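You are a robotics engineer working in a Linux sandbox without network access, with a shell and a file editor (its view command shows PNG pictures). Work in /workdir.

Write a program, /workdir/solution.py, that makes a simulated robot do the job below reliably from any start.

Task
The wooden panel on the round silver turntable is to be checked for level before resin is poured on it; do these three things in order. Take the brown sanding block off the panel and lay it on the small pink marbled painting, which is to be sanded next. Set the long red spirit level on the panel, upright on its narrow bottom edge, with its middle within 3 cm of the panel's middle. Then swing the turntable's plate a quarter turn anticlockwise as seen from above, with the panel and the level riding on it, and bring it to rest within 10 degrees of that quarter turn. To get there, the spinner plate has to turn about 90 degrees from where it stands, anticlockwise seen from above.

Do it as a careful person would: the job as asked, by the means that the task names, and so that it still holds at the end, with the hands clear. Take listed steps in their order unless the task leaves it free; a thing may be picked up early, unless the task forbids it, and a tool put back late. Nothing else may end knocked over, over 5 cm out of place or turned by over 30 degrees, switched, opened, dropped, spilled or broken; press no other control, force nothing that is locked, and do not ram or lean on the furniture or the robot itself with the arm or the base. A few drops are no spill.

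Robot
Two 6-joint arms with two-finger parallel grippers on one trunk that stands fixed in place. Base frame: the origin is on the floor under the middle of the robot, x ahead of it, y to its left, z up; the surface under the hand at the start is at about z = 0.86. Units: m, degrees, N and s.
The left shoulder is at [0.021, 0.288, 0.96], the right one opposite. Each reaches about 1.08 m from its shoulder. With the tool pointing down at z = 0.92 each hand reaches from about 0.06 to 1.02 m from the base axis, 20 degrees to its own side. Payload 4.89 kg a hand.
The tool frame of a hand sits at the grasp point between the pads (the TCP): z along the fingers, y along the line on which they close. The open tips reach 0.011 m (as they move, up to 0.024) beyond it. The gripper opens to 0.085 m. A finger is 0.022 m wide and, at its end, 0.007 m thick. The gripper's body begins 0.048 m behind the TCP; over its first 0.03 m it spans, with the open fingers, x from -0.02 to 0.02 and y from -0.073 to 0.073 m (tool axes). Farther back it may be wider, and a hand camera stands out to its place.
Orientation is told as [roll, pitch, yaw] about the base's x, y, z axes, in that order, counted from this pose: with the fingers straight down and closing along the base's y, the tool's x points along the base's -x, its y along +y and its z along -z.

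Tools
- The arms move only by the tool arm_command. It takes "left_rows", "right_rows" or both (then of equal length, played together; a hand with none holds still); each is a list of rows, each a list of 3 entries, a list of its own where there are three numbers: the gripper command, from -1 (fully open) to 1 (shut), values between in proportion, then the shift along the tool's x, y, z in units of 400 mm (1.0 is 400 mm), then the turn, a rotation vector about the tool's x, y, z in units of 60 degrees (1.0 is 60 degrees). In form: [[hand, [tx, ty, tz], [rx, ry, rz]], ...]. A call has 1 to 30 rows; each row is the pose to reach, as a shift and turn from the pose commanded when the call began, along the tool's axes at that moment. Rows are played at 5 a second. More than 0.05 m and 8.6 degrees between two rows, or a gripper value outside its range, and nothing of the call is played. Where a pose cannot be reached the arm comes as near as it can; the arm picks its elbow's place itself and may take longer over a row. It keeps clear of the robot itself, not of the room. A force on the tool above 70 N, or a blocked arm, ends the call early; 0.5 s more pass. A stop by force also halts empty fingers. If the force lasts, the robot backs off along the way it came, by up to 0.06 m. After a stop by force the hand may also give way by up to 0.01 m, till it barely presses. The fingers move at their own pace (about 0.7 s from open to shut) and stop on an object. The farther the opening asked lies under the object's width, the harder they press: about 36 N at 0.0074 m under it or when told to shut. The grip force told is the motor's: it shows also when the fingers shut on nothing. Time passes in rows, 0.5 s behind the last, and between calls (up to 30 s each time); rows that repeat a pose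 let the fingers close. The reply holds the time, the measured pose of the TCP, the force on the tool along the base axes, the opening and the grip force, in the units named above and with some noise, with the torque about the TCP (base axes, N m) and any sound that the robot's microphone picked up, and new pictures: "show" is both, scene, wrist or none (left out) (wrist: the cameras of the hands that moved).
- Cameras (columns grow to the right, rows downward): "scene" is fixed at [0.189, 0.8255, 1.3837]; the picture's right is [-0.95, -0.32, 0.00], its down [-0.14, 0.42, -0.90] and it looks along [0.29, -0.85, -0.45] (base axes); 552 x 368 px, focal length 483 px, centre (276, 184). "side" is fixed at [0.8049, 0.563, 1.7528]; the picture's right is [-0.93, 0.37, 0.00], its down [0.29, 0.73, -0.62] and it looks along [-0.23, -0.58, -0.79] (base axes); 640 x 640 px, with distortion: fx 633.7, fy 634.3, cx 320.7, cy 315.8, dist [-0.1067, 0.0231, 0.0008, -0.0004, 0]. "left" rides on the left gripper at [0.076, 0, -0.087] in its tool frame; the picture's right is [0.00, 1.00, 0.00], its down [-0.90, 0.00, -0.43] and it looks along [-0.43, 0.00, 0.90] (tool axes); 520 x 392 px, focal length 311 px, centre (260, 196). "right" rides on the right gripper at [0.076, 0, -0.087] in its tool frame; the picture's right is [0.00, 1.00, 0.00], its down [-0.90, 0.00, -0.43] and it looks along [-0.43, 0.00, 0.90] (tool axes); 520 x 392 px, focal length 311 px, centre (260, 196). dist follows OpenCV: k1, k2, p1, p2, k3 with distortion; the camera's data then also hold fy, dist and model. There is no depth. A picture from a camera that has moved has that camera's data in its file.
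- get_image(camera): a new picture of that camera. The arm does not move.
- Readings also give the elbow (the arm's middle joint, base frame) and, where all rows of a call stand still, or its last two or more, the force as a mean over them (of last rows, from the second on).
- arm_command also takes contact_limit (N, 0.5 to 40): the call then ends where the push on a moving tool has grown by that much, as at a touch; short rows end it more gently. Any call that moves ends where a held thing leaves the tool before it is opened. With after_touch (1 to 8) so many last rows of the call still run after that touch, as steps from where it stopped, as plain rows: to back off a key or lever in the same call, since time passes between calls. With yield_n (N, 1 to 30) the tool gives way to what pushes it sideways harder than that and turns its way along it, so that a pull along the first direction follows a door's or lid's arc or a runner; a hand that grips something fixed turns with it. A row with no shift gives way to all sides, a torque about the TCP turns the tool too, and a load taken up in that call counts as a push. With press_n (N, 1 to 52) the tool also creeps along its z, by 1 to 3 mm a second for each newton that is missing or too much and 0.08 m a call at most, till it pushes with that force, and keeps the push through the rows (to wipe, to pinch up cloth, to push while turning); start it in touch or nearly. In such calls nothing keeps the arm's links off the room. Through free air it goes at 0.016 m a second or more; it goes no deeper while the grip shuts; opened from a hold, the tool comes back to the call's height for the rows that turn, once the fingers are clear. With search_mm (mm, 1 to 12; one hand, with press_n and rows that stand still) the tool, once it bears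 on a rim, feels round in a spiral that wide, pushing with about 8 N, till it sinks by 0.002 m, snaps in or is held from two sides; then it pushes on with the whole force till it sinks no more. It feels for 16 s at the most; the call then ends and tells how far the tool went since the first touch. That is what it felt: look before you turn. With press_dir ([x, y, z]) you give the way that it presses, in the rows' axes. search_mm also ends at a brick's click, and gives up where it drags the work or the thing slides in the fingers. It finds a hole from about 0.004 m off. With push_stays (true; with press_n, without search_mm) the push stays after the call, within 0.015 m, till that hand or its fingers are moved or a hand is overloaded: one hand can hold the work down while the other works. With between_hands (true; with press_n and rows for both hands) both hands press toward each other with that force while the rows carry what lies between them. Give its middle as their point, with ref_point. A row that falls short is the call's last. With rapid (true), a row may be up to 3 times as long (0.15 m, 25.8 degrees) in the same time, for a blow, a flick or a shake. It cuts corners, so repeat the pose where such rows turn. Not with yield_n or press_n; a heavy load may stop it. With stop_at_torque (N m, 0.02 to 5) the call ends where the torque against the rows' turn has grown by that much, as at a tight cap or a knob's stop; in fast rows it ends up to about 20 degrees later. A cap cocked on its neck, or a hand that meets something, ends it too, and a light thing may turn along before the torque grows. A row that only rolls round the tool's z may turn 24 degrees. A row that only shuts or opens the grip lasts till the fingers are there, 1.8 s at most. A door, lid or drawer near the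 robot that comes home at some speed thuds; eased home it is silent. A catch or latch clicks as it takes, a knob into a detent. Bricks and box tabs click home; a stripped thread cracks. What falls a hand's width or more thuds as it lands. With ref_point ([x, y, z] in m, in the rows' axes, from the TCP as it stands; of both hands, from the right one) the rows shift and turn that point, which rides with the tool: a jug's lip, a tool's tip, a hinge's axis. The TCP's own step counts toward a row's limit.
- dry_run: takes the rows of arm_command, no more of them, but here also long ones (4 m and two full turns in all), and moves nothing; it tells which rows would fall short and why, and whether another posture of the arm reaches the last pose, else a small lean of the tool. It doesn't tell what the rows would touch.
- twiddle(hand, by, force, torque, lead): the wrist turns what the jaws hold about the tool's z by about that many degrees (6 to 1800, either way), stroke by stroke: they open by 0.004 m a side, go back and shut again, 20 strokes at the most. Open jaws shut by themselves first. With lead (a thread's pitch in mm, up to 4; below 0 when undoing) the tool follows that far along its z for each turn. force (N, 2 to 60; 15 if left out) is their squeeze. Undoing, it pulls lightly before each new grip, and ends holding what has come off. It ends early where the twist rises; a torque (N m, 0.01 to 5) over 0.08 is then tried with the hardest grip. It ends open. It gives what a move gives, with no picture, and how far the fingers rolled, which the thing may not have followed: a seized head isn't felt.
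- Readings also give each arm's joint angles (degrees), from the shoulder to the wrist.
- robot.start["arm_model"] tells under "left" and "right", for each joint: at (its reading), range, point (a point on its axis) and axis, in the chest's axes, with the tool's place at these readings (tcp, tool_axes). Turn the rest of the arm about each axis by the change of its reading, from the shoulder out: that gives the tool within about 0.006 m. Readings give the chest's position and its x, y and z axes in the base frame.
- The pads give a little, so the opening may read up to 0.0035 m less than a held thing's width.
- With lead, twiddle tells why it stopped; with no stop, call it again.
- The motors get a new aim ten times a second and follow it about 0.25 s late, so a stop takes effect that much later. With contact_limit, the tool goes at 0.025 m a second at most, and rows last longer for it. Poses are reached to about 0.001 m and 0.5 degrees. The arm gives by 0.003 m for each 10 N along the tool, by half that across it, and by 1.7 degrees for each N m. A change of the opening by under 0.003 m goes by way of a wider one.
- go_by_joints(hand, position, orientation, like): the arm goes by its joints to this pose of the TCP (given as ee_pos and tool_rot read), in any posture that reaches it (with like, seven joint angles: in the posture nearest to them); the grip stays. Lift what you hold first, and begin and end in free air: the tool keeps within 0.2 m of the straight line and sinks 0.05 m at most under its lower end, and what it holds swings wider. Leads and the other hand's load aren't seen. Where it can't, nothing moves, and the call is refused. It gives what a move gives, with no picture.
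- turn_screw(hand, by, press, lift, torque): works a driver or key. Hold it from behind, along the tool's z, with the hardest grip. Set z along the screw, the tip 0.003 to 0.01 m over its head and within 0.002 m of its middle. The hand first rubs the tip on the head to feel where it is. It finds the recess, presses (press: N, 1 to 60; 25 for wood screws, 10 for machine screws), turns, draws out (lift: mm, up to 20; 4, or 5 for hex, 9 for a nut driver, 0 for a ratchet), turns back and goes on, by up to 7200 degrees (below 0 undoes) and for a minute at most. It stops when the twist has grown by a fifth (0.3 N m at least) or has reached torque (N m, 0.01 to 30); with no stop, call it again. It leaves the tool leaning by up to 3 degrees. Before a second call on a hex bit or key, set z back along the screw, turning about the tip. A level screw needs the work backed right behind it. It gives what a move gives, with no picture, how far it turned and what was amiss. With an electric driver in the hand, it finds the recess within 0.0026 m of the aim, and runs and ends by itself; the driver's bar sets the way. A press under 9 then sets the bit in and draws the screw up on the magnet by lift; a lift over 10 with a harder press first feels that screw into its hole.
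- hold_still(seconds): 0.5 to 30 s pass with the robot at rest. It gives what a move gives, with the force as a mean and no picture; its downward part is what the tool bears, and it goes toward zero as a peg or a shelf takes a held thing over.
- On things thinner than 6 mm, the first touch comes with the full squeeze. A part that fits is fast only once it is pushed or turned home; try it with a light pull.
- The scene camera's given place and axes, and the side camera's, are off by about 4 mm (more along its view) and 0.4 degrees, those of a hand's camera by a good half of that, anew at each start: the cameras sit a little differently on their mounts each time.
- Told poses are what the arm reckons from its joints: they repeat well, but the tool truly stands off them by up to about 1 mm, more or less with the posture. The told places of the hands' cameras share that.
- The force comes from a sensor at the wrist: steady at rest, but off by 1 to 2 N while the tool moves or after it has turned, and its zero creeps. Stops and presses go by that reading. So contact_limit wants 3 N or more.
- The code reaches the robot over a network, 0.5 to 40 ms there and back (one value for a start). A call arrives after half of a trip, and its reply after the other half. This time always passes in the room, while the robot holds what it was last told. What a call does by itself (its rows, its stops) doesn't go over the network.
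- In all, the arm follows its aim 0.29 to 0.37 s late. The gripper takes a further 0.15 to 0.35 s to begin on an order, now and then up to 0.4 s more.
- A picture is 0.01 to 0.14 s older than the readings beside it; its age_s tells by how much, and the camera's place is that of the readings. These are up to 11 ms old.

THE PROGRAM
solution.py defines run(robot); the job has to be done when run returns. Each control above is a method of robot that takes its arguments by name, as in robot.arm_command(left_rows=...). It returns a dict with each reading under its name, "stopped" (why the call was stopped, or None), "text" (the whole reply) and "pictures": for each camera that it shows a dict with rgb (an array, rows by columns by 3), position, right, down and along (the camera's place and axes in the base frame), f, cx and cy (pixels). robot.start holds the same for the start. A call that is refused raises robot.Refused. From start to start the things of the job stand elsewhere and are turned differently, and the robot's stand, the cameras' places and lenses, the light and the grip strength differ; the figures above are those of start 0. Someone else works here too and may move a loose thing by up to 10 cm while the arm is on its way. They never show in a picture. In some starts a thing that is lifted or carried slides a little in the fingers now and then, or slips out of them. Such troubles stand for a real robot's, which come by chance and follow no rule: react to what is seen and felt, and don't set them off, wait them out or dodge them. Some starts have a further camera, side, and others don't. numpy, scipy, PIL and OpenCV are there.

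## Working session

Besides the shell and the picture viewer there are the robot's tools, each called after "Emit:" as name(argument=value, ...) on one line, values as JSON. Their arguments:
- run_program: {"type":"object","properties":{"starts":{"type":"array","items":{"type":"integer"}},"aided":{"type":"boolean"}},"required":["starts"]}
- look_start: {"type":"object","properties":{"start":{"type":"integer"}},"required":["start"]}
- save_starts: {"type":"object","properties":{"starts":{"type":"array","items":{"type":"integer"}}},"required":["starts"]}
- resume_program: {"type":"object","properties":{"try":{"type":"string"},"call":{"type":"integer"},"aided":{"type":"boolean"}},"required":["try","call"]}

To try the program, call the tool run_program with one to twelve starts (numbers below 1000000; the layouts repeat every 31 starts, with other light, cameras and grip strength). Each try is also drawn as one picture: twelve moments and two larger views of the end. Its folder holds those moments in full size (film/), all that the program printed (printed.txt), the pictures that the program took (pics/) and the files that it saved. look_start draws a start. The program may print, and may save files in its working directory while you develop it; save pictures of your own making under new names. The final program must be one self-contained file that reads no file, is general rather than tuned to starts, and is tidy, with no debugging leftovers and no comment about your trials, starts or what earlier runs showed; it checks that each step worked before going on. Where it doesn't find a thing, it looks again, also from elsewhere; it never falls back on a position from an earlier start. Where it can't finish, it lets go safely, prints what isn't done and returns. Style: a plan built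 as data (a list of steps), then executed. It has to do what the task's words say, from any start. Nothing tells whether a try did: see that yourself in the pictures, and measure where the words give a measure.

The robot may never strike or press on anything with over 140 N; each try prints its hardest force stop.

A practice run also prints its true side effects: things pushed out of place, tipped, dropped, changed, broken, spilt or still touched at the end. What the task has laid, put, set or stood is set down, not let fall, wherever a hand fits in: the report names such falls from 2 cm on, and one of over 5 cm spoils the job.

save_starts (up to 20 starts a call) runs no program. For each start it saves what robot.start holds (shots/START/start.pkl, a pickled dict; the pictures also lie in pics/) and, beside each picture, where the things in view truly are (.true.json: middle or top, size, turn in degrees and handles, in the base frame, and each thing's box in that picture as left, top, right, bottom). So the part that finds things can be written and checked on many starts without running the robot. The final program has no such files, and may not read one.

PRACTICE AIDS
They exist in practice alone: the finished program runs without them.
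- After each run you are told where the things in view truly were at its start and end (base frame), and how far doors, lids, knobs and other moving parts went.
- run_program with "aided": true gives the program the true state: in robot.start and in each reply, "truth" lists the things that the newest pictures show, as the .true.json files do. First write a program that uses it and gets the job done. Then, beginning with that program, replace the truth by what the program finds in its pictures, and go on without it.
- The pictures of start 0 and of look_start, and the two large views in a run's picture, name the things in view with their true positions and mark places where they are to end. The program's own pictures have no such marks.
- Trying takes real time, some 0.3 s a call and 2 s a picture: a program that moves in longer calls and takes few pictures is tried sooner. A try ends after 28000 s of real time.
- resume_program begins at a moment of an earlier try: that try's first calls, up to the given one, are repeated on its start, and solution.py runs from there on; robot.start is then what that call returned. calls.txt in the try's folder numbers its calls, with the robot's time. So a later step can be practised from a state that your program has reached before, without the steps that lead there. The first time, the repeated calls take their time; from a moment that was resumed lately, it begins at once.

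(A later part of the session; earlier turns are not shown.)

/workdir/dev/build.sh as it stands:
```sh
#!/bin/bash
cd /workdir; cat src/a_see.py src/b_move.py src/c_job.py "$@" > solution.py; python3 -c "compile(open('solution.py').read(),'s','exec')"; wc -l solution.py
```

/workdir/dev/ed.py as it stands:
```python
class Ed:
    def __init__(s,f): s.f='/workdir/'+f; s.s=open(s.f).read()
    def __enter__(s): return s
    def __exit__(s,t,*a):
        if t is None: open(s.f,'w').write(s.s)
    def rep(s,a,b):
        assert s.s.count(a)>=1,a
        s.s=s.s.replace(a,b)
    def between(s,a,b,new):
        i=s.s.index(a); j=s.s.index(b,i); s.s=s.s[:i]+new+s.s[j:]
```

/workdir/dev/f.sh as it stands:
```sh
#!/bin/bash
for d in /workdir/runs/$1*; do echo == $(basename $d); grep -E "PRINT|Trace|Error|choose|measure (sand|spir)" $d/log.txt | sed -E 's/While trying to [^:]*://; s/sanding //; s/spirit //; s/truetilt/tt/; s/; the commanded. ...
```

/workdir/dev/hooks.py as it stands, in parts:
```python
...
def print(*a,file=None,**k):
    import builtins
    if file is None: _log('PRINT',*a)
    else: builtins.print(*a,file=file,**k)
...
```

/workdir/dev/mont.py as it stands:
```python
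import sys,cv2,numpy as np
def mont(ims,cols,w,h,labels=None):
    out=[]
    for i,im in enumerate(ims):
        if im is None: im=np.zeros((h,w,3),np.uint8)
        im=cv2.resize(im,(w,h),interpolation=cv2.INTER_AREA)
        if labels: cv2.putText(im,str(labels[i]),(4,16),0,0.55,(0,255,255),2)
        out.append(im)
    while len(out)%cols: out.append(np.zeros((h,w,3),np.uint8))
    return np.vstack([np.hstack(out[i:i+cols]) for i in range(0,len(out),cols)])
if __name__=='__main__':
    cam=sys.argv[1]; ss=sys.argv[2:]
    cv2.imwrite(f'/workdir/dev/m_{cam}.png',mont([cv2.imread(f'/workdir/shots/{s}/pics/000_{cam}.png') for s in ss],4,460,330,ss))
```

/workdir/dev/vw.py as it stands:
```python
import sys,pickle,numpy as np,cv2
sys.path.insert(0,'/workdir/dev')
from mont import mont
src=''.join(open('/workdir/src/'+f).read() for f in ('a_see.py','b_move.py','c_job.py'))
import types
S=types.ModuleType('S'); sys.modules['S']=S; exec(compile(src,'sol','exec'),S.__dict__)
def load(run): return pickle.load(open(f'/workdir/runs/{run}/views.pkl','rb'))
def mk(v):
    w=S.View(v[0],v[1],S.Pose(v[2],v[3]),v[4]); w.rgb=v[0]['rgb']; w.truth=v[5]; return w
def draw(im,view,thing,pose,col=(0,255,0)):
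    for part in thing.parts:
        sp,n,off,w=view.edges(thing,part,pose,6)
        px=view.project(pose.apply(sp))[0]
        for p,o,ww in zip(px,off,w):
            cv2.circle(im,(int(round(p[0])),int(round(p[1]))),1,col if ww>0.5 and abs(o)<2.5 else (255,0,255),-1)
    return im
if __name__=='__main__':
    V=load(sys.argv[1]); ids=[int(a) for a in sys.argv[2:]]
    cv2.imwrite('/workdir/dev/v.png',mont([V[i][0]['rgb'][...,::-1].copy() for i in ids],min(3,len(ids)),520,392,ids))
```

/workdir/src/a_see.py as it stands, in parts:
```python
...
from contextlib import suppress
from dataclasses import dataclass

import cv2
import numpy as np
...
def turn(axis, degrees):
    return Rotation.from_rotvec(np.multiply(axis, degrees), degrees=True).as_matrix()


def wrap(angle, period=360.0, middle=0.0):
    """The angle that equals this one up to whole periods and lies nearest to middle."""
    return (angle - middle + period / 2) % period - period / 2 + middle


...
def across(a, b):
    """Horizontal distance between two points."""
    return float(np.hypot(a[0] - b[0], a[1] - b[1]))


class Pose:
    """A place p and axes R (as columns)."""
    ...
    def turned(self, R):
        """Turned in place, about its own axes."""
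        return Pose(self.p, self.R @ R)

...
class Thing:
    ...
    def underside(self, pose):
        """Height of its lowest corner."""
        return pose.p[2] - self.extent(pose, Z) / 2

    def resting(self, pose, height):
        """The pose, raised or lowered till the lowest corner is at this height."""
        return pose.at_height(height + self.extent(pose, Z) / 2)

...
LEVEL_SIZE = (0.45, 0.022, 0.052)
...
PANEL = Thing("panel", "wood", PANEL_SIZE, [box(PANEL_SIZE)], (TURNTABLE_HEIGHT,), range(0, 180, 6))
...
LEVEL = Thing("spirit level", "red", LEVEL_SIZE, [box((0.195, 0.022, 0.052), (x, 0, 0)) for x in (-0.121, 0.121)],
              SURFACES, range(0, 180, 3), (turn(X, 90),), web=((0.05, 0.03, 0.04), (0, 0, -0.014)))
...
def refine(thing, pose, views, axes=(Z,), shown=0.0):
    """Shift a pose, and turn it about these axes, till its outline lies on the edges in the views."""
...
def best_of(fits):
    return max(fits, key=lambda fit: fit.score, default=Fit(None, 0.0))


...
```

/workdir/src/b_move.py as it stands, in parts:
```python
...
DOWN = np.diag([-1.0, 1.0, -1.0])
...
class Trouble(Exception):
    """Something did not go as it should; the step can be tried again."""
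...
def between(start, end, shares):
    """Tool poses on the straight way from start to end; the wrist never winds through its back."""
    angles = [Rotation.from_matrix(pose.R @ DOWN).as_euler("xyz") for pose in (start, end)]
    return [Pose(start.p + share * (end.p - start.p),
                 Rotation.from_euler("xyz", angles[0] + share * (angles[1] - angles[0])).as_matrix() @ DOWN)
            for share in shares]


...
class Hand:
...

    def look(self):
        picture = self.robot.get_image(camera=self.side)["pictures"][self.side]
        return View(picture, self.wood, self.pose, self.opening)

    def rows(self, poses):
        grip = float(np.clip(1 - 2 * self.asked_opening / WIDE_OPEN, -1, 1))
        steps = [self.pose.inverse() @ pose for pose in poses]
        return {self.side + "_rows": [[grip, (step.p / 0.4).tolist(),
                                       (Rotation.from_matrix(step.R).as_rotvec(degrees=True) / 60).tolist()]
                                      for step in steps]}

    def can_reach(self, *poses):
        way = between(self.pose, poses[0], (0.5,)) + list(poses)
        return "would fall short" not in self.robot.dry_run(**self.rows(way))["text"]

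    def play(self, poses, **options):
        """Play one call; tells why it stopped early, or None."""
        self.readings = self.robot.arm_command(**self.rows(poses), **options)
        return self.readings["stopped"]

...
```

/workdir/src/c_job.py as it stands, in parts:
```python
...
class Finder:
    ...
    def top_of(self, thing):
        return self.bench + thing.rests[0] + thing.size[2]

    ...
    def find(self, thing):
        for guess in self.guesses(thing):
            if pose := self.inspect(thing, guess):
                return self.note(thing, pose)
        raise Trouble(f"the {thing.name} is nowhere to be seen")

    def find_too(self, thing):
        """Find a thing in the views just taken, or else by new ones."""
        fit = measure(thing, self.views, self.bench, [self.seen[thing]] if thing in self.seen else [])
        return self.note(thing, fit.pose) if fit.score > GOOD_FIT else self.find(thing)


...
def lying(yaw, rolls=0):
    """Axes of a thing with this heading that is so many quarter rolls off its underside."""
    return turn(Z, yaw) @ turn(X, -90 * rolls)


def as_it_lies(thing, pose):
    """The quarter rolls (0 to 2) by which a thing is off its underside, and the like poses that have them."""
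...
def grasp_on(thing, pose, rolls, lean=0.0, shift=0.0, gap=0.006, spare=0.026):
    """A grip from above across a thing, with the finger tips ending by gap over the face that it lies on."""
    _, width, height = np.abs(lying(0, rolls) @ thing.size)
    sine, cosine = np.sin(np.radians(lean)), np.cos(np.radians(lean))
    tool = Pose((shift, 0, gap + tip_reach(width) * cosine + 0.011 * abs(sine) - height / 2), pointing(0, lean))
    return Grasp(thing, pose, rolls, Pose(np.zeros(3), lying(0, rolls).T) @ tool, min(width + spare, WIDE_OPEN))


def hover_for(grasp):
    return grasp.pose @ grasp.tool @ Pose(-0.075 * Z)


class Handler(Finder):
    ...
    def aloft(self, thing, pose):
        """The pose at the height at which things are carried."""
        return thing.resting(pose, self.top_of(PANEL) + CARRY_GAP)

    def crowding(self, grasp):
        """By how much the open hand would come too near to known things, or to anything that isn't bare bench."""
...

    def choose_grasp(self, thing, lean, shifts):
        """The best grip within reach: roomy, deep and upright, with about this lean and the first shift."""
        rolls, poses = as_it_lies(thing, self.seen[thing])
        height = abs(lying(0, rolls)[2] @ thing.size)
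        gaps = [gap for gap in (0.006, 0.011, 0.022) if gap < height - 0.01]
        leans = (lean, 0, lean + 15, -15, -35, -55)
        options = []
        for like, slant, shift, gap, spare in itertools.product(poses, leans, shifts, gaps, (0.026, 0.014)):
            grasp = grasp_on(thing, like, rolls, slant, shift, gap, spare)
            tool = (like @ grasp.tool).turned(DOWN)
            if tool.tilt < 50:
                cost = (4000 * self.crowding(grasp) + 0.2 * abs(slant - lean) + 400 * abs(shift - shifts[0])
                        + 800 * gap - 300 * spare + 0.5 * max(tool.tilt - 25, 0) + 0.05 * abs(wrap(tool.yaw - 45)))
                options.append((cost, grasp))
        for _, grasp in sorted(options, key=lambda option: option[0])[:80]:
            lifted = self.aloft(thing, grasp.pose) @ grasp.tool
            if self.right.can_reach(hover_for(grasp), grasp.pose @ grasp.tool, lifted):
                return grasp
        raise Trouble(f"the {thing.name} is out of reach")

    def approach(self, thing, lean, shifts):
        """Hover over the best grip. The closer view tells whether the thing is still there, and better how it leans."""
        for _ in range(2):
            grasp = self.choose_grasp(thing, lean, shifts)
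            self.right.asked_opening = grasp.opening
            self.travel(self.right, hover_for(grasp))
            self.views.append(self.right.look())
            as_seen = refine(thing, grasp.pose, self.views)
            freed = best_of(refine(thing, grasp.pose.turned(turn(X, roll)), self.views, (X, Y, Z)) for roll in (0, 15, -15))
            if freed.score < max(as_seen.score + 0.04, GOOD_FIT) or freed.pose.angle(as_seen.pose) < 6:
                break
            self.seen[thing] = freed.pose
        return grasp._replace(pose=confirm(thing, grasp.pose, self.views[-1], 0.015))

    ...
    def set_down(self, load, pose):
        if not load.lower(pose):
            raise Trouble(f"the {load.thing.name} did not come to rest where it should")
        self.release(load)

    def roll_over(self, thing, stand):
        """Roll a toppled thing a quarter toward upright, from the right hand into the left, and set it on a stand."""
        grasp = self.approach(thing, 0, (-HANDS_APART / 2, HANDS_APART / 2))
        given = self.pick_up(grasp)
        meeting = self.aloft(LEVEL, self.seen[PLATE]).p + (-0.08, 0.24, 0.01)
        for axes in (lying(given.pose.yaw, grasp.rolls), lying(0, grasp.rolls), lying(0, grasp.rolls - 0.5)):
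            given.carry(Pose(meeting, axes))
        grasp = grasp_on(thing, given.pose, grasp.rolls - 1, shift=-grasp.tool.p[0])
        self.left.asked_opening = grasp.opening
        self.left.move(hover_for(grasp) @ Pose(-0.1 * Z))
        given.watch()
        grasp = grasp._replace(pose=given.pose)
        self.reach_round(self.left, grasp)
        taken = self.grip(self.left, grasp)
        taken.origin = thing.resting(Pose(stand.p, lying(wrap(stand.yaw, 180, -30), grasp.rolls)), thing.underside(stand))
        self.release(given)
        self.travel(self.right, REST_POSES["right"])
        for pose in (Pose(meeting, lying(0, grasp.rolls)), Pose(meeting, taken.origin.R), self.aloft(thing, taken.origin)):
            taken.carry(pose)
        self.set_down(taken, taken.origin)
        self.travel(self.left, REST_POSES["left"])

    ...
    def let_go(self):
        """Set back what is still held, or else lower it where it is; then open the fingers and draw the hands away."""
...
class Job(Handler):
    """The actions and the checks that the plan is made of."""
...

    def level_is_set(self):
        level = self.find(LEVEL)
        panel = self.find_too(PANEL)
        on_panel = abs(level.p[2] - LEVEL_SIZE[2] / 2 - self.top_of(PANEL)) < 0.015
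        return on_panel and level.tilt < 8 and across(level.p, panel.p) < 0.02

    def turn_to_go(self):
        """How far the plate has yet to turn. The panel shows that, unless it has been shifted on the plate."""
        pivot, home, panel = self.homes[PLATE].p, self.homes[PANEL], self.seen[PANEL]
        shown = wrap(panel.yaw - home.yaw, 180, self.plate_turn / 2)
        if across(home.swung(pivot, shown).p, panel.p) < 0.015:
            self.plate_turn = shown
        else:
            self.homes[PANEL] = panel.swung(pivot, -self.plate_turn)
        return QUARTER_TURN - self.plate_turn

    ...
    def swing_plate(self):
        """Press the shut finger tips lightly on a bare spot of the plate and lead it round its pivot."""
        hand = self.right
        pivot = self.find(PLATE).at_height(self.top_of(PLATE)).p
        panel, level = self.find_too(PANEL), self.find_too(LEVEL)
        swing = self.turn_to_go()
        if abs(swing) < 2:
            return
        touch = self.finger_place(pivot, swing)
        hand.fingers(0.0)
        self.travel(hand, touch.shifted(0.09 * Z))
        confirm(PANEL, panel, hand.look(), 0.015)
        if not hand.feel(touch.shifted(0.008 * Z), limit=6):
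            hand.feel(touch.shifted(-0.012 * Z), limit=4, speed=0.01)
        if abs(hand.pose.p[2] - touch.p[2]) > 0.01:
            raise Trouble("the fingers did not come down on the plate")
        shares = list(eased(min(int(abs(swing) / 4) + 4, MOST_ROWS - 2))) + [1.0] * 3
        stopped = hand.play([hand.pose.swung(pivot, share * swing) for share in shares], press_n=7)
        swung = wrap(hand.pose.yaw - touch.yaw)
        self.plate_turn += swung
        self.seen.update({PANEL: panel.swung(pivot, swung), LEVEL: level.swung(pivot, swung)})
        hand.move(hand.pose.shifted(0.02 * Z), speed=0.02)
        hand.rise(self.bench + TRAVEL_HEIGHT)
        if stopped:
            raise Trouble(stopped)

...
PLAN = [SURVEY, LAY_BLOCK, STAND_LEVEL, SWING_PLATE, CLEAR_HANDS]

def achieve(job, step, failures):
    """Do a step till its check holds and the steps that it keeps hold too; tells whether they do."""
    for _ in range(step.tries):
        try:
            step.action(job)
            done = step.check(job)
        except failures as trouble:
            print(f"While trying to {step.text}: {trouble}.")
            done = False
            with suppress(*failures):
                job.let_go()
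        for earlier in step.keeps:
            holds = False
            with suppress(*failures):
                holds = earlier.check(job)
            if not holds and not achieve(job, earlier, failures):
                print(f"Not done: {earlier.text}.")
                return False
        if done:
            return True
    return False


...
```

```bash
cd /workdir && for r in 38 45 46; do bash dev/f.sh 009_start$r 26; done; grep -E "PRINT" runs/009_start4[0378]/log.txt runs/009_start44/log.txt | grep -vE "FAULT|test drop|All steps" | cut -c6-170
```

```text
== 009_start38
 21   21.2 choose_grasp [0.649, -0.237, 0.957] y90.1 t0.0 tool [0.0, 0.0, 0.01] lean 5 open 0.085 crowd 0.000
 35   41.3 PRINT FAULT dropped block (2, 0.601)
 53   60.5  measure block [14, 15] [0.729, -0.081, 0.896] y-12.6 t54.8 score 0.50 ERR [26, 8, -20] y6.4 tt 63
 60   70.5  measure block [16, 17, 18] [0.701, -0.087, 0.914] y96.4 t91.3 score 0.54 ERR [-2, 2, -1] y25.4 tt 63
 67   81.5  measure block [19, 20, 21] [0.702, -0.086, 0.914] y69.8 t118.5 score 0.71 ERR [-1, 3, -2] y-1.2 tt 63
147   81.5 !! choose_grasp Trouble('the block is out of reach')
147   81.5 PRINT  the block is out of reach.
160  101.9  measure block [24, 25] [0.702, -0.085, 0.912] y73.0 t117.6 score 0.79 ERR [-1, 3, -4] y2.0 tt 63
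168  108.9  measure block [26, 27, 28] [0.702, -0.085, 0.914] y73.0 t118.6 score 0.69 ERR [-1, 4, -1] y2.0 tt 63
171  108.9 choose_grasp [0.702, -0.085, 0.914] y-107.0 t61.4 tool [0.0, 0.0, 0.012] lean -35 open 0.085 crowd 0.000
225  175.4 choose_grasp [0.470, -0.030, 0.886] y90.5 t0.0 tool [0.0, 0.0, 0.004] lean 0 open 0.048 crowd 0.000
238  198.4 PRINT FAULT dropped level (2, 0.999)
259  227.2  measure level [51, 52] [0.472, -0.019, 0.872] y85.5 t90.0 score 0.86 ERR [3, 1, 1] y0.5 tt 90
266  236.4  measure level [53, 54, 55] [0.473, -0.018, 0.870] y85.4 t90.0 score 0.90 ERR [4, 1, -1] y0.4 tt 90
267  236.4 choose_grasp [0.473, -0.018, 0.871] y85.4 t90.0 tool [-0.03, -0.015, 0.0] lean 0 open 1.078 crowd 0.000
314  322.5 choose_grasp [0.474, -0.022, 0.886] y90.9 t0.1 tool [0.0, 0.0, 0.004] lean 0 open 0.048 crowd 0.000
378  426.0 PRINT All steps are done and checked.
== 009_start45
 19   19.3 choose_grasp [0.650, -0.191, 0.957] y89.5 t0.0 tool [0.0, 0.0, 0.01] lean 5 open 0.085 crowd 0.000
 33   38.5 PRINT FAULT dropped block (2, 0.668)
 49   57.6 choose_grasp [0.644, 0.008, 0.893] y92.3 t0.0 tool [0.0, 0.0, 0.01] lean 5 open 0.085 crowd 0.000
 88  104.2 choose_grasp [0.457, 0.005, 0.886] y89.9 t0.0 tool [0.0, 0.0, 0.004] lean 0 open 0.048 crowd 0.000
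103  129.7 PRINT FAULT dropped level (3, 0.353)
113  145.3  measure block [34, 35] [0.645, 0.110, 0.893] y52.4 t15.5 score 0.84 ERR [2, 0, 1] y-0.6 tt 0
134  162.9 choose_grasp [0.645, 0.110, 0.893] y53.5 t0.0 tool [0.0, 0.0, 0.01] lean 5 open 0.085 crowd 0.000
158  188.5 PRINT  the block did not come to rest where it should.
186  221.0 choose_grasp [0.646, 0.110, 0.893] y53.7 t0.6 tool [0.0, 0.0, 0.01] lean 5 open 0.085 crowd 0.000
210  246.1 PRINT  the block did not come to rest where it should.
238  278.8 choose_grasp [0.647, 0.110, 0.893] y54.1 t0.4 tool [0.0, 0.0, 0.01] lean 5 open 0.085 crowd 0.000
262  304.1 PRINT  the block did not come to rest where it should.
290  336.7 choose_grasp [0.648, 0.109, 0.893] y54.4 t0.0 tool [0.0, 0.0, 0.01] lean 5 open 0.085 crowd 0.000
314  362.1 PRINT  the block did not come to rest where it should.
342  395.1 choose_grasp [0.649, 0.109, 0.893] y55.0 t0.0 tool [0.0, 0.0, 0.01] lean 5 open 0.085 crowd 0.000
366  420.4 PRINT  the block did not come to rest where it should.
394  453.1 choose_grasp [0.651, 0.109, 0.893] y54.7 t0.0 tool [0.0, 0.0, 0.01] lean 5 open 0.085 crowd 0.000
418  478.3 PRINT  the block did not come to rest where it should.
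446  510.7 choose_grasp [0.651, 0.108, 0.893] y54.4 t0.0 tool [0.0, 0.0, 0.01] lean 5 open 0.085 crowd 0.000
470  536.0 PRINT  the block did not come to rest where it should.
498  568.8 choose_grasp [0.653, 0.108, 0.893] y54.0 t0.1 tool [0.0, 0.0, 0.01] lean 5 open 0.085 crowd 0.000
522  593.4 PRINT  the block did not come to rest where it should.
538  616.2 PRINT Not done: lay the block on the painting.
538  616.2 PRINT Not done: stand the level on the panel; swing the plate a quarter turn; take the hands clear.
== 009_start46
 20   20.1 choose_grasp [0.650, -0.190, 0.957] y89.6 t0.0 tool [0.0, 0.0, 0.01] lean 5 open 0.085 crowd 0.000
 34   40.2 PRINT FAULT dropped block (2, 0.671)
 51   60.4  measure block [14, 15] [0.623, 0.030, 0.892] y131.4 t0.0 score 0.85 ERR [1, 0, -1] y-0.6 tt 180
 52   60.4 choose_grasp [0.623, 0.030, 0.893] y131.4 t0.0 tool [0.0, 0.0, 0.01] lean 5 open 0.085 crowd 0.000
 80   99.4  measure block [23, 24] [0.654, 0.107, 0.891] y41.5 t0.4 score 0.91 ERR [2, 1, -2] y0.5 tt 180
 91  112.0 choose_grasp [0.434, 0.179, 0.886] y90.0 t0.0 tool [0.0, 0.0, 0.004] lean 0 open 0.048 crowd 0.000
106  138.6 PRINT FAULT dropped level (3, 0.418)
116  154.6  measure block [34, 35] [0.654, 0.107, 0.890] y41.5 t0.4 score 0.85 ERR [1, 1, -2] y0.5 tt 180
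127  165.9  measure level [38, 39] [0.541, 0.110, 0.919] y111.7 t9.4 score 0.92 ERR [108, -69, 33] y21.7 tt 0
135  175.3  measure level [40, 41, 42] [0.540, 0.110, 0.920] y111.9 t9.2 score 0.90 ERR [108, -68, 34] y21.9 tt 0
136  175.3 choose_grasp [0.540, 0.110, 0.920] y111.9 t9.2 tool [0.0, 0.0, 0.004] lean 0 open 0.048 crowd 0.000
172  233.5  measure block [54, 55] [0.654, 0.107, 0.891] y41.4 t0.4 score 0.90 ERR [1, 1, -2] y0.4 tt 180
199  283.0 PRINT All steps are done and checked.
009_start47/log.txt: 27   31.3 PRINT While trying to lay the sanding block on the painting: the fingers met something on their way round the sanding block.
009_start44/log.txt:112  136.3 PRINT While trying to stand the spirit level on the panel: stopped in row 8 (right hand): the held thing left the tool; the commanded 
```

```bash
cd /workdir && python3 dev/vw.py 009_start45 34 35 36; sed -n '/FAULT dropped spirit/,$p' runs/009_start45/log.txt | grep -vE "dry|  mv" | head -14 | cut -c1-170; grep -B12 "met something" runs/009_start47/log.txt | cut -c1-200
```

```text
103  129.7 PRINT FAULT dropped spirit level (3, 0.3530442926672067)
103  129.7 PRINT While trying to stand the spirit level on the panel: test drop.
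104  130.5 !! watch Trouble('the spirit level is not in the fingers')
107  139.4 let_go 
113  145.3  measure sanding block [34, 35] [0.6459, 0.1107, 0.8934] y52.4 t15.5 score 0.84 ERR [2, 0, 1] y-0.6 truetilt 0
122  153.1  measure sanding block [36, 37, 38] [0.6455, 0.1105, 0.8875] y53.5 t0.0 score 0.77 ERR [1, -1, -4] y0.5 truetilt 0
122  153.1  measure painting [36, 37, 38] [0.6127, 0.0642, 0.8683] y85.4 t0.0 score 0.73 ERR [0, -1, 0] y0.4 truetilt 0
127  159.0  measure painting [39, 40] [0.613, 0.0643, 0.8687] y85.4 t0.0 score 0.82 ERR [0, -1, 1] y0.4 truetilt 0
133  162.9  measure sanding block [41, 42] [0.6453, 0.1104, 0.8887] y53.5 t0.0 score 0.81 ERR [1, -1, -3] y0.5 truetilt 0
134  162.9 choose_grasp [0.6453, 0.1104, 0.893] y53.5 t0.0 tool [0.0, 0.0, 0.01] lean 5 open 0.085 crowd 0.0000
138  167.5  confirm sanding block [43] score 0.86 shift [0.2, 0.6, -3.0] vial 0.00 ERR [2, 0, -2] y0.7 truetilt 0
141  173.3  confirm sanding block [44] score 0.76 shift [0.3, 0.3, -2.7] vial 0.00 ERR [2, 0, -2] y0.6 truetilt 0
145  177.7 watch [46] slide 1.3 pitch 0.0 ERR [0, 0, 2] y-0.3 truetilt 0
148  179.3 watch [47] slide 1.3 pitch 0.0 ERR [0, 0, 1] y0.4 truetilt 0
 12   12.7    mv r 15 [0.6255, 0.1878, 1.1404] [-0.2, -6.2, 47.0] F [-0.1, -0.9, -1.2] w 0.0853 0.1 []
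 14   14.7    mv r 7 [0.5555, 0.1124, 1.0905] [0.2, -29.8, 47.0] F [0.8, -1.0, -2.2] w 0.0853 0.0 []
 15   14.7  measure painting [4, 5] [0.6711, 0.2339, 0.8706] y-1.3 t0.0 score 0.89 ERR [-2, 2, 2] y-0.3 truetilt 0
 17   18.4    mv r 14 [0.5959, -0.2407, 1.2168] [0.1, -14.0, 90.3] F [-0.3, -0.9, -1.7] w 0.0853 0.0 []
 19   20.4    mv r 7 [0.5956, -0.1264, 1.2343] [-0.4, 9.9, 89.8] F [-0.7, -0.7, -0.7] w 0.0853 0.0 []
 20   20.4  measure sanding block [6, 7] [0.5989, -0.1386, 0.9516] y89.9 t0.0 score 0.79 ERR [-1, 1, -5] y-0.1 truetilt 0
 21   20.4 choose_grasp [0.5989, -0.1386, 0.957] y89.9 t0.0 tool [0.0, 0.0, 0.011] lean 14 open 0.085 crowd 0.0000
 23   24.3    mv r 8 [0.5977, -0.1576, 1.0705] [0.4, -14.4, 89.9] F [-0.2, -0.7, -2.3] w 0.0853 0.1 []
 24   25.9    mv r 5 [0.5992, -0.1572, 1.0412] [-0.2, -14.1, 89.7] F [0.2, -1.0, -1.9] w 0.0853 0.1 []
 25   25.9  confirm sanding block [8] score 0.84 shift [0.2, 0.5, -3.7] vial 0.00 ERR [-1, 2, -4] y-0.0 truetilt 0
 26   27.6    mv r 5 [0.5992, -0.1572, 1.0413] [-0.2, -14.1, 90.2] F [-0.3, -0.7, -1.6] w 0.0853 0.0 []
 27   31.3    mv r 17 [0.5994, -0.141, 0.9847] [-0.1, -14.4, 90.2] F [-0.2, 0.1, 1.2] w 0.0853 0.0 [('stopped in row 16 (right hand)', 'the force on the tool changed by as much as was asked; the comma
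 27   31.3 PRINT While trying to lay the sanding block on the painting: the fingers met something on their way round the sanding block.
```

View /workdir/dev/v.png

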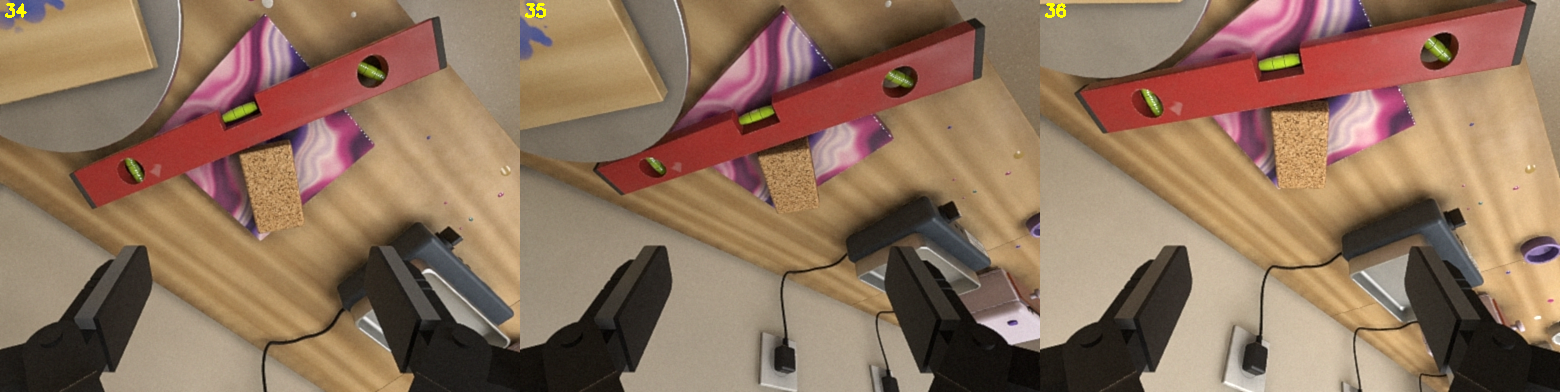

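View /workdir/runs/009_start46/film.png

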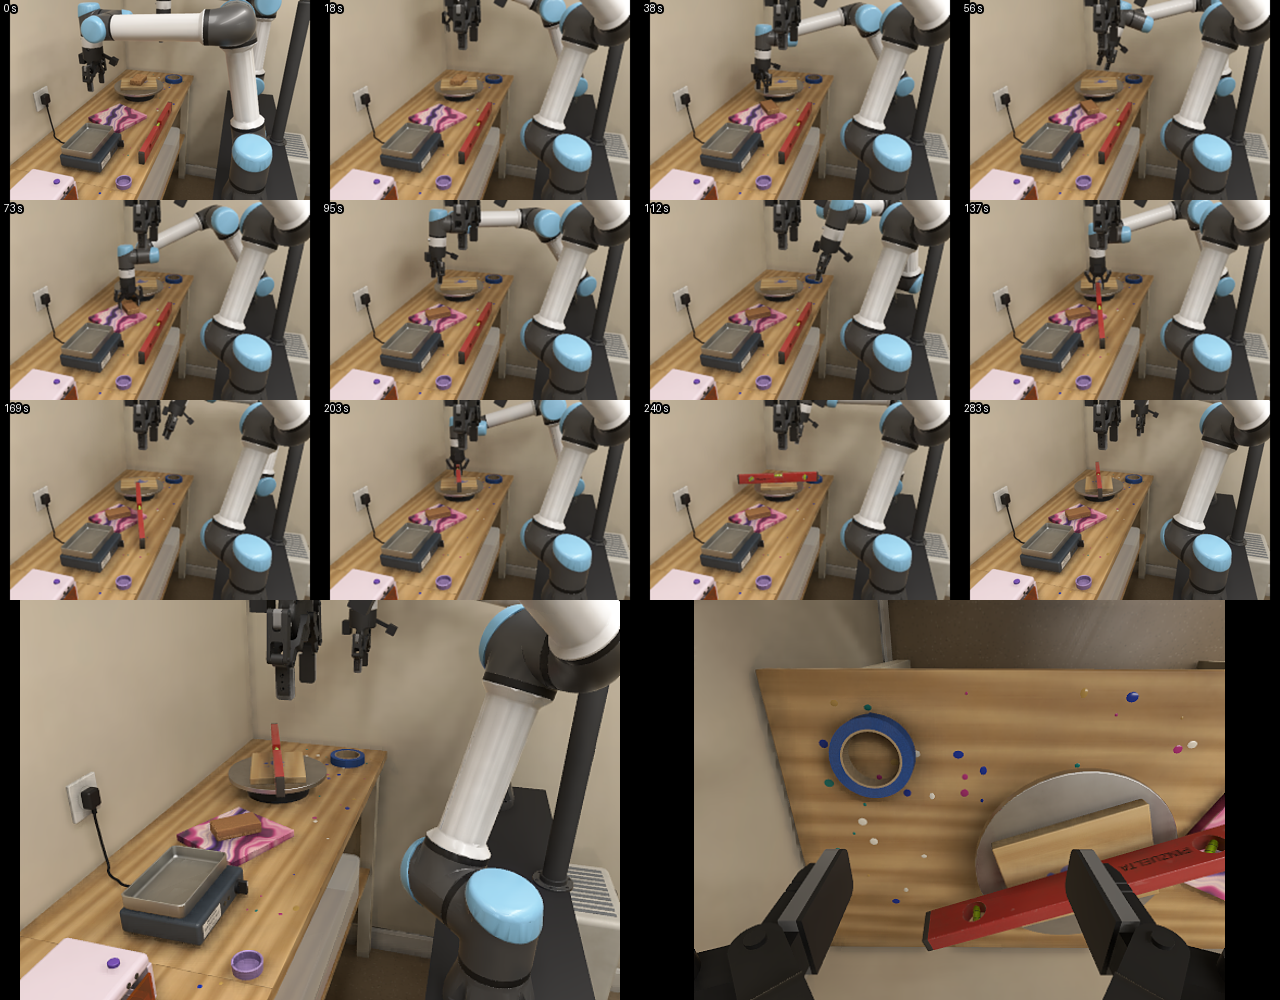

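```bash
cd /workdir && grep -E "measure|PRINT|confirm|watch" runs/009_start46/log.txt | sed -n '18,60p' | cut -c1-160; ls runs/009_start46 runs/009_start46/film; cat runs/009_start46/printed.txt | head; ls runs/009_start46/pics | tail -8
```

```text
 70   89.7 watch [22] slide 1.4 pitch 0.0 ERR [1, 1, 0] y0.4 truetilt 180
 80   99.4  measure sanding block [23, 24] [0.6546, 0.1079, 0.891] y41.5 t0.4 score 0.91 ERR [2, 1, -2] y0.5 truetilt 180
 80   99.4  measure painting [23, 24] [0.654, 0.1075, 0.8677] y64.9 t0.0 score 0.93 ERR [0, 1, -1] y-0.1 truetilt 0
 85  105.5  measure panel [25, 26] [0.6522, -0.1903, 0.9296] y19.9 t0.0 score 0.89 ERR [2, 0, -3] y-0.1 truetilt 0
 90  112.0  measure spirit level [27, 28] [0.4341, 0.1797, 0.8847] y90.0 t0.0 score 0.93 ERR [1, 1, -1] y0.0 truetilt 0
 95  121.3  confirm spirit level [29] score 0.97 shift [-1.0, -1.1, 1.1] vial 1.00 ERR [0, 0, 1] y0.1 truetilt 0
 98  127.1  confirm spirit level [30] score 1.00 shift [0.5, 2.0, -2.7] vial 0.93 ERR [1, 2, -3] y0.1 truetilt 0
102  131.3 watch [32] slide 0.5 pitch 0.0 ERR [0, 0, 112] y0.1 truetilt 0
104  133.5 watch [33] slide 1.0 pitch 0.0 ERR [78, 14, 112] y20.2 truetilt 0
106  138.6 PRINT FAULT dropped spirit level (3, 0.4184057511774363)
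106  138.6 PRINT While trying to stand the spirit level on the panel: test drop.
107  139.5 !! watch Trouble('the spirit level is not in the fingers')
116  154.6  measure sanding block [34, 35] [0.6543, 0.1075, 0.8908] y41.5 t0.4 score 0.85 ERR [1, 1, -2] y0.5 truetilt 180
116  154.6  measure painting [34, 35] [0.6539, 0.1073, 0.8678] y64.8 t0.0 score 0.91 ERR [0, 0, -1] y-0.2 truetilt 0
121  160.7  measure panel [36, 37] [0.6519, -0.1899, 0.9294] y21.2 t0.0 score 0.88 ERR [2, 0, -4] y1.2 truetilt 0
127  165.9  measure spirit level [38, 39] [0.541, 0.1103, 0.9195] y111.7 t9.4 score 0.92 ERR [108, -69, 33] y21.7 truetilt 0
135  175.3  measure spirit level [40, 41, 42] [0.5408, 0.1108, 0.9202] y111.9 t9.2 score 0.90 ERR [108, -68, 34] y21.9 truetilt 0
140  185.7  confirm spirit level [43] score 0.97 shift [0.2, -2.1, 0.4] vial 1.00 ERR [108, -70, 35] y21.9 truetilt 0
143  191.8  confirm spirit level [44] score 0.98 shift [-0.4, 1.4, -2.7] vial 0.96 ERR [108, -69, 31] y21.8 truetilt 0
147  196.4 watch [46] slide 0.6 pitch 0.0 ERR [108, -71, 148] y21.8 truetilt 0
149  198.2 watch [47] slide 0.4 pitch 0.0 ERR [105, -72, 112] y21.1 truetilt 0
151  202.7 watch [48] slide 0.3 pitch 0.0 ERR [219, -369, 112] y21.1 truetilt 0
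153  207.7 watch [49] slide 0.4 pitch 0.0 ERR [220, -369, 112] y21.1 truetilt 0
153  207.7  confirm panel [49] score 1.00 shift [-0.1, 0.2, -4.3] vial nan ERR [2, 0, -4] y0.2 truetilt 0
155  209.6 watch [50] slide 0.6 pitch 0.0 ERR [219, -369, 95] y21.0 truetilt 0
157  212.4 watch [51] slide 0.7 pitch 0.0 ERR [218, -369, 81] y21.5 truetilt 0
166  224.5  measure spirit level [52, 53] [0.6503, -0.1895, 0.9655] y21.8 t0.0 score 0.86 ERR [217, -368, 80] y21.8 truetilt 0
166  224.5  measure panel [52, 53] [0.6506, -0.1907, 0.9281] y20.2 t0.0 score 0.72 ERR [1, -1, -5] y0.2 truetilt 0
172  233.5  measure sanding block [54, 55] [0.6544, 0.1078, 0.8911] y41.4 t0.4 score 0.90 ERR [1, 1, -2] y0.4 truetilt 180
172  233.5  measure painting [54, 55] [0.6538, 0.1073, 0.8678] y64.9 t0.0 score 0.93 ERR [0, 0, -1] y-0.1 truetilt 0
177  239.9  measure plate [56, 57] [0.6503, -0.1886, 0.9145] y22.2 t0.0 score 0.89 ERR [0, 1, -3] y0.0 truetilt None
177  239.9  measure panel [56, 57] [0.6518, -0.1897, 0.929] y20.2 t0.0 score 0.88 ERR [2, 0, -4] y0.2 truetilt 0
177  239.9  measure spirit level [56, 57] [0.6448, -0.1926, 0.9715] y21.9 t0.0 score 0.94 ERR [212, -372, 85] y21.9 truetilt 0
182  249.2  confirm panel [58] score 0.86 shift [1.7, -0.2, -5.0] vial 0.00 ERR [3, 0, -5] y0.4 truetilt 0
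193  272.8  measure panel [59, 60] [0.6517, -0.1905, 0.9295] y109.8 t0.0 score 0.87 ERR [2, 0, -3] y-0.2 truetilt 0
198  277.1  measure spirit level [61, 62] [0.6513, -0.1872, 0.9654] y111.5 t0.0 score 0.88 ERR [218, -366, 79] y21.5 truetilt 0
198  277.1  measure panel [61, 62] [0.6517, -0.1904, 0.9295] y109.8 t0.0 score 0.87 ERR [2, 0, -4] y-0.2 truetilt 0
199  283.0 PRINT All steps are done and checked.
runs/009_start46:
calls.txt
film
film.png
log.txt
pics
printed.txt
solution.py
views.pkl

runs/009_start46/film:
00_0s.png
01_18s.png
02_38s.png
03_56s.png
04_73s.png
05_95s.png
06_112s.png
07_137s.png
08_169s.png
09_203s.png
10_240s.png
11_283s.png
223_right.json
223_right.png
225_right.json
225_right.png
228_right.json
228_right.png
230_right.json
230_right.png
```

```bash
cd /workdir && awk '$1>=64 && $1<=171' runs/009_start38/log.txt | cut -c1-150 | awk '/dry/{k++; if(k<4||k%20==0||k>80) print; next}{print}' | head -40; grep -A22 "met something" runs/009_start47/log.txt | grep -E "measure sand" | cut -c1-150
```

```text
 64   79.6    mv r 6 [0.7078, -0.1501, 1.1856] [0.1, -6.0, 96.5] F [0.0, -0.3, -0.2] w 0.0853 0.0 []
 66   81.5    mv r 6 [0.6984, -0.0542, 1.1914] [0.1, 13.9, 96.4] F [0.0, 0.7, -0.7] w 0.0853 0.1 []
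 67   81.5  measure sanding block [19, 20, 21] [0.7022, -0.0864, 0.9144] y69.8 t118.5 score 0.71 ERR [-1, 3, -2] y-1.2 truetilt 63
 68   81.5    dry right hand would fall short: row 2, 4 (row 2: joint 3 at its end (1 is at the shoulder); short by 0.06 m and 11.0 degrees; no clea
 69   81.5    dry right hand would fall short: row 2, 4 (row 2: joint 3 at its end (1 is at the shoulder); short by 0.06 m and 11.0 degrees; no clea
 70   81.5    dry right hand would fall short: row 2, 4 (row 2: joint 3 at its end (1 is at the shoulder); short by 0.072 m and 13.0 degrees; no cle
 87   81.5    dry right hand would fall short: row 2, 3, 4 (row 2: joint 6 at its end (1 is at the shoulder); short by 0.019 m and 48.0 degrees; ano
107   81.5    dry right hand would fall short: row 2, 3, 4 (row 2: joint 6 at its end (1 is at the shoulder); short by 0.016 m and 49.0 degrees; ano
127   81.5    dry right hand would fall short: row 2, 3, 4 (row 2: joint 3 at its end (1 is at the shoulder); short by 0.083 m and 13.0 degrees; no 
147   81.5    dry right hand would fall short: row 2, 3, 4 (row 2: joint 3 at its end (1 is at the shoulder); short by 0.062 m and 126.0 degrees; no
147   81.5 !! choose_grasp Trouble('the sanding block is out of reach')
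147   81.5 PRINT While trying to lay the sanding block on the painting: the sanding block is out of reach.
148   90.8    mv r 20 [0.4491, -0.3498, 1.1998] [0.0, 0.0, -0.1] F [-2.7, -0.9, 0.7] w 0.0853 0.1 []
148   90.8 let_go 
149   90.8    dry right hand would fall short: row 2, 3 (row 2: joint 3 at its end (1 is at the shoulder); short by 0.092 m and 6.0 degrees; another
150   90.8    dry right hand would fall short: row 2 (row 2: joint 3 at its end (1 is at the shoulder); short by 0.009 m and 1.0 degrees; another po
152   94.8    mv r 16 [0.6944, 0.0136, 1.1391] [-0.1, -6.1, 34.3] F [-1.3, -1.0, 0.4] w 0.0853 0.1 []
154   96.9    mv r 7 [0.6074, -0.046, 1.0913] [-0.1, -29.9, 34.4] F [-0.6, -0.9, 0.5] w 0.0853 0.1 []
155   96.9  measure painting [22, 23] [0.7464, 0.0502, 0.8694] y77.6 t0.0 score 0.88 ERR [1, 3, 0] y0.6 truetilt 0
157   99.7    mv r 9 [0.6677, -0.1808, 1.1737] [0.1, -14.0, 69.7] F [-0.3, -0.2, -0.1] w 0.0853 0.1 []
159  101.9    mv r 7 [0.7062, -0.0727, 1.1921] [-0.6, 9.9, 70.0] F [-0.6, 0.0, 0.2] w 0.0853 0.0 []
160  101.9  measure sanding block [24, 25] [0.7023, -0.0858, 0.912] y73.0 t117.6 score 0.79 ERR [-1, 3, -4] y2.0 truetilt 63
161  101.9    dry right hand would fall short: row 1, 2 (row 1: joint 3 at its end (1 is at the shoulder); short by 0.014 m and 3.0 degrees; another
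163  105.1    mv r 5 [0.6836, -0.0543, 1.1881] [-5.5, 12.4, 71.5] F [0.1, 0.1, -0.2] w 0.0853 0.0 []
165  107.0    mv r 6 [0.6554, -0.1459, 1.1794] [-6.0, -7.7, 73.8] F [-0.1, 0.0, -0.1] w 0.0853 0.0 []
167  108.9    mv r 6 [0.633, -0.2312, 1.1391] [-6.4, -27.5, 75.4] F [0.3, -0.1, 0.2] w 0.0853 0.1 []
168  108.9  measure sanding block [26, 27, 28] [0.702, -0.0854, 0.9145] y73.0 t118.6 score 0.69 ERR [-1, 4, -1] y2.0 truetilt 63
169  108.9    dry right hand would fall short: row 2 (row 2: joint 3 at its end (1 is at the shoulder); short by 0.013 m and 3.0 degrees; another po
170  108.9    dry right hand would fall short: row 2 (row 2: joint 3 at its end (1 is at the shoulder); short by 0.013 m and 3.0 degrees; another po
171  108.9 choose_grasp [0.702, -0.0854, 0.9145] y-107.0 t61.4 tool [0.0, 0.0, 0.012] lean -35 open 0.085 crowd 0.0000
 43   51.5  measure sanding block [11, 12] [0.6338, -0.121, 0.9542] y91.6 t0.0 score 0.77 ERR [-1, 0, -3] y-0.4 truetilt 0
```

```bash
cd /workdir/dev && cat > e8.py <<'EOF'
from ed import Ed
with Ed('src/b_move.py') as e:
    e.rep('''    def look(self):
        picture = self.robot.get_image(camera=self.side)["pictures"][self.side]
''','''    def ask(self, control, **arguments):
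        try:
            return control(**arguments)
        except self.robot.Refused as refusal:
            raise Trouble(f"the robot refused: {refusal}") from refusal

    def look(self):
        picture = self.ask(self.robot.get_image, camera=self.side)["pictures"][self.side]
''')
    e.rep('self.robot.dry_run(**self.rows(way))','self.ask(self.robot.dry_run, **self.rows(way))')
    e.rep('self.robot.arm_command(**self.rows(poses), **options)','self.ask(self.robot.arm_command, **self.rows(poses), **options)')
with Ed('src/c_job.py') as e:
    e.between('''        leans = (lean, 0, lean + 15, -15, -35, -55)''','''            lifted = self.aloft''','''        leans = (lean, 0, lean + 15, -15, -35, -55)

        def rated(like, slant, shift, gap, spare):
            grasp = grasp_on(thing, like, rolls, slant, shift, gap, spare)
            tool = (like @ grasp.tool).turned(DOWN)
            awkward = 0.5 * max(tool.tilt - 25, 0) + 0.05 * abs(wrap(tool.yaw - 45))
            unwished = 0.2 * abs(slant - lean) + 400 * abs(shift - shifts[0]) + 800 * gap - 300 * spare
            return 4000 * self.crowding(grasp) + awkward + unwished if tool.tilt < 50 else np.inf, grasp

        options = [min((rated(*place, *fit) for fit in itertools.product(gaps, (0.026, 0.014))), key=itemgetter(0))
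                   for place in itertools.product(poses, leans, shifts)]
        for cost, grasp in sorted(options, key=itemgetter(0)):
''')
    e.rep("if self.right.can_reach(hover_for(grasp), grasp.pose @ grasp.tool, lifted):","if cost < np.inf and self.right.can_reach(hover_for(grasp), grasp.pose @ grasp.tool, lifted):")
    e.between('''    def level_is_set(self):''','''    def turn_to_go''','''    def stands_on(self, level, panel, within):
        on_panel = abs(level.p[2] - LEVEL_SIZE[2] / 2 - self.top_of(PANEL)) < 0.015
        return on_panel and level.tilt < 8 and across(level.p, panel.p) < within

    def level_is_set(self):
        return self.stands_on(self.find(LEVEL), self.find_too(PANEL), 0.02)

''')
    e.rep('''        swing = self.turn_to_go()
        if abs(swing) < 2:
''','''        if not self.stands_on(level, panel, 0.03) and not self.level_is_set():
            raise Trouble("the spirit level is not on the panel")
        swing = self.turn_to_go()
        if abs(swing) < 2:
''')
    i=e.s.index('def achieve(')
    e.s=e.s[:i]+'''def attempt(job, step):
    """Do a step once; tells whether its check holds."""
    try:
        step.action(job)
        return step.check(job)
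    except Trouble as trouble:
        print(f"While trying to {step.text}: {trouble}.")
    with suppress(Trouble):
        job.let_go()
    return False


def still_done(job, step):
    with suppress(Trouble):
        return step.check(job)
    return False


def achieve(job, step):
    """Do a step till its check holds, and mend the earlier steps that come undone. Gives the steps that stay undone."""
    undone = []
    for _ in range(step.tries):
        done = attempt(job, step)
        undone = [earlier for earlier in step.keeps if not still_done(job, earlier)]
        if done:
            return [failed for earlier in undone for failed in achieve(job, earlier)]
        undone = [earlier for earlier in undone if not attempt(job, earlier)]
    return undone + [step]


def run(robot):
    job = Job(robot)
    for index, step in enumerate(PLAN):
        if undone := achieve(job, step):
            print("Not done: " + "; ".join(left.text for left in undone + PLAN[index + 1:]) + ".")
            with suppress(Trouble):
                job.let_go()
            return
    print("All steps are done and checked.")
'''
EOF
python3 e8.py; cd ..; bash dev/build.sh; awk 'length>120{print FILENAME": "FNR": "length}' src/*.py
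```

```text
1112 solution.py
src/c_job.py: 216: 124
src/c_job.py: 280: 122
src/c_job.py: 283: 123
```

```bash
cd /workdir/dev && cat > e9.py <<'EOF'
from ed import Ed
with Ed('src/a_see.py') as e:
    e.rep("from dataclasses import dataclass\n","from dataclasses import dataclass\nfrom operator import itemgetter\n")
with Ed('src/c_job.py') as e:
    e.between('''    def choose_grasp(''','''        raise Trouble(f"the {thing.name} is out of reach")''','''    def roomiest_grasp(self, thing, pose, rolls, lean, shift):
        """The grip at this place that is as deep and wide as there is room for, after a cost for what it lacks."""
        height = abs(lying(0, rolls)[2] @ thing.size)
        options = []
        for gap, spare in itertools.product((0.006, 0.011, 0.022), (0.026, 0.014)):
            if gap < height - 0.01:
                grasp = grasp_on(thing, pose, rolls, lean, shift, gap, spare)
                options.append((4000 * self.crowding(grasp) + 800 * gap - 300 * spare, grasp))
        return min(options, key=itemgetter(0))

    def choose_grasp(self, thing, lean, shifts):
        """The best grip within reach: roomy and upright, with about this lean and the first shift."""
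        rolls, poses = as_it_lies(thing, self.seen[thing])
        options = []
        for pose, slant, shift in itertools.product(poses, {lean, 0, lean + 15, -15, -35, -55}, shifts):
            cost, grasp = self.roomiest_grasp(thing, pose, rolls, slant, shift)
            tool = (pose @ grasp.tool).turned(DOWN)
            if tool.tilt < 50:
                cost += 0.2 * abs(slant - lean) + 400 * abs(shift - shifts[0])
                cost += 0.5 * max(tool.tilt - 25, 0) + 0.05 * abs(wrap(tool.yaw - 45))
                options.append((cost, grasp))
        for _, grasp in sorted(options, key=itemgetter(0)):
            lifted = self.aloft(thing, grasp.pose) @ grasp.tool
            if self.right.can_reach(hover_for(grasp), grasp.pose @ grasp.tool, lifted):
                return grasp
''')
    e.rep('''            freed = best_of(refine(thing, grasp.pose.turned(turn(X, roll)), self.views, (X, Y, Z)) for roll in (0, 15, -15))
''','''            starts = [grasp.pose.turned(turn(X, roll)) for roll in (0, 15, -15)]
            freed = best_of(refine(thing, start, self.views, (X, Y, Z)) for start in starts)
''')
    e.rep('''        taken.origin = thing.resting(Pose(stand.p, lying(wrap(stand.yaw, 180, -30), grasp.rolls)), thing.underside(stand))
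''','''        goal = thing.resting(Pose(stand.p, lying(wrap(stand.yaw, 180, -30), grasp.rolls)), thing.underside(stand))
        taken.origin = goal
''')
    e.rep('''Pose(meeting, taken.origin.R), self.aloft(thing, taken.origin)):''','''Pose(meeting, goal.R), self.aloft(thing, goal)):''')
    e.rep("self.set_down(taken, taken.origin)","self.set_down(taken, goal)")
EOF
python3 e9.py; cd ..; bash dev/build.sh dev/hooks.py; awk 'length>120{print FILENAME": "FNR": "length}' src/*.py
```

```text
1175 solution.py
```

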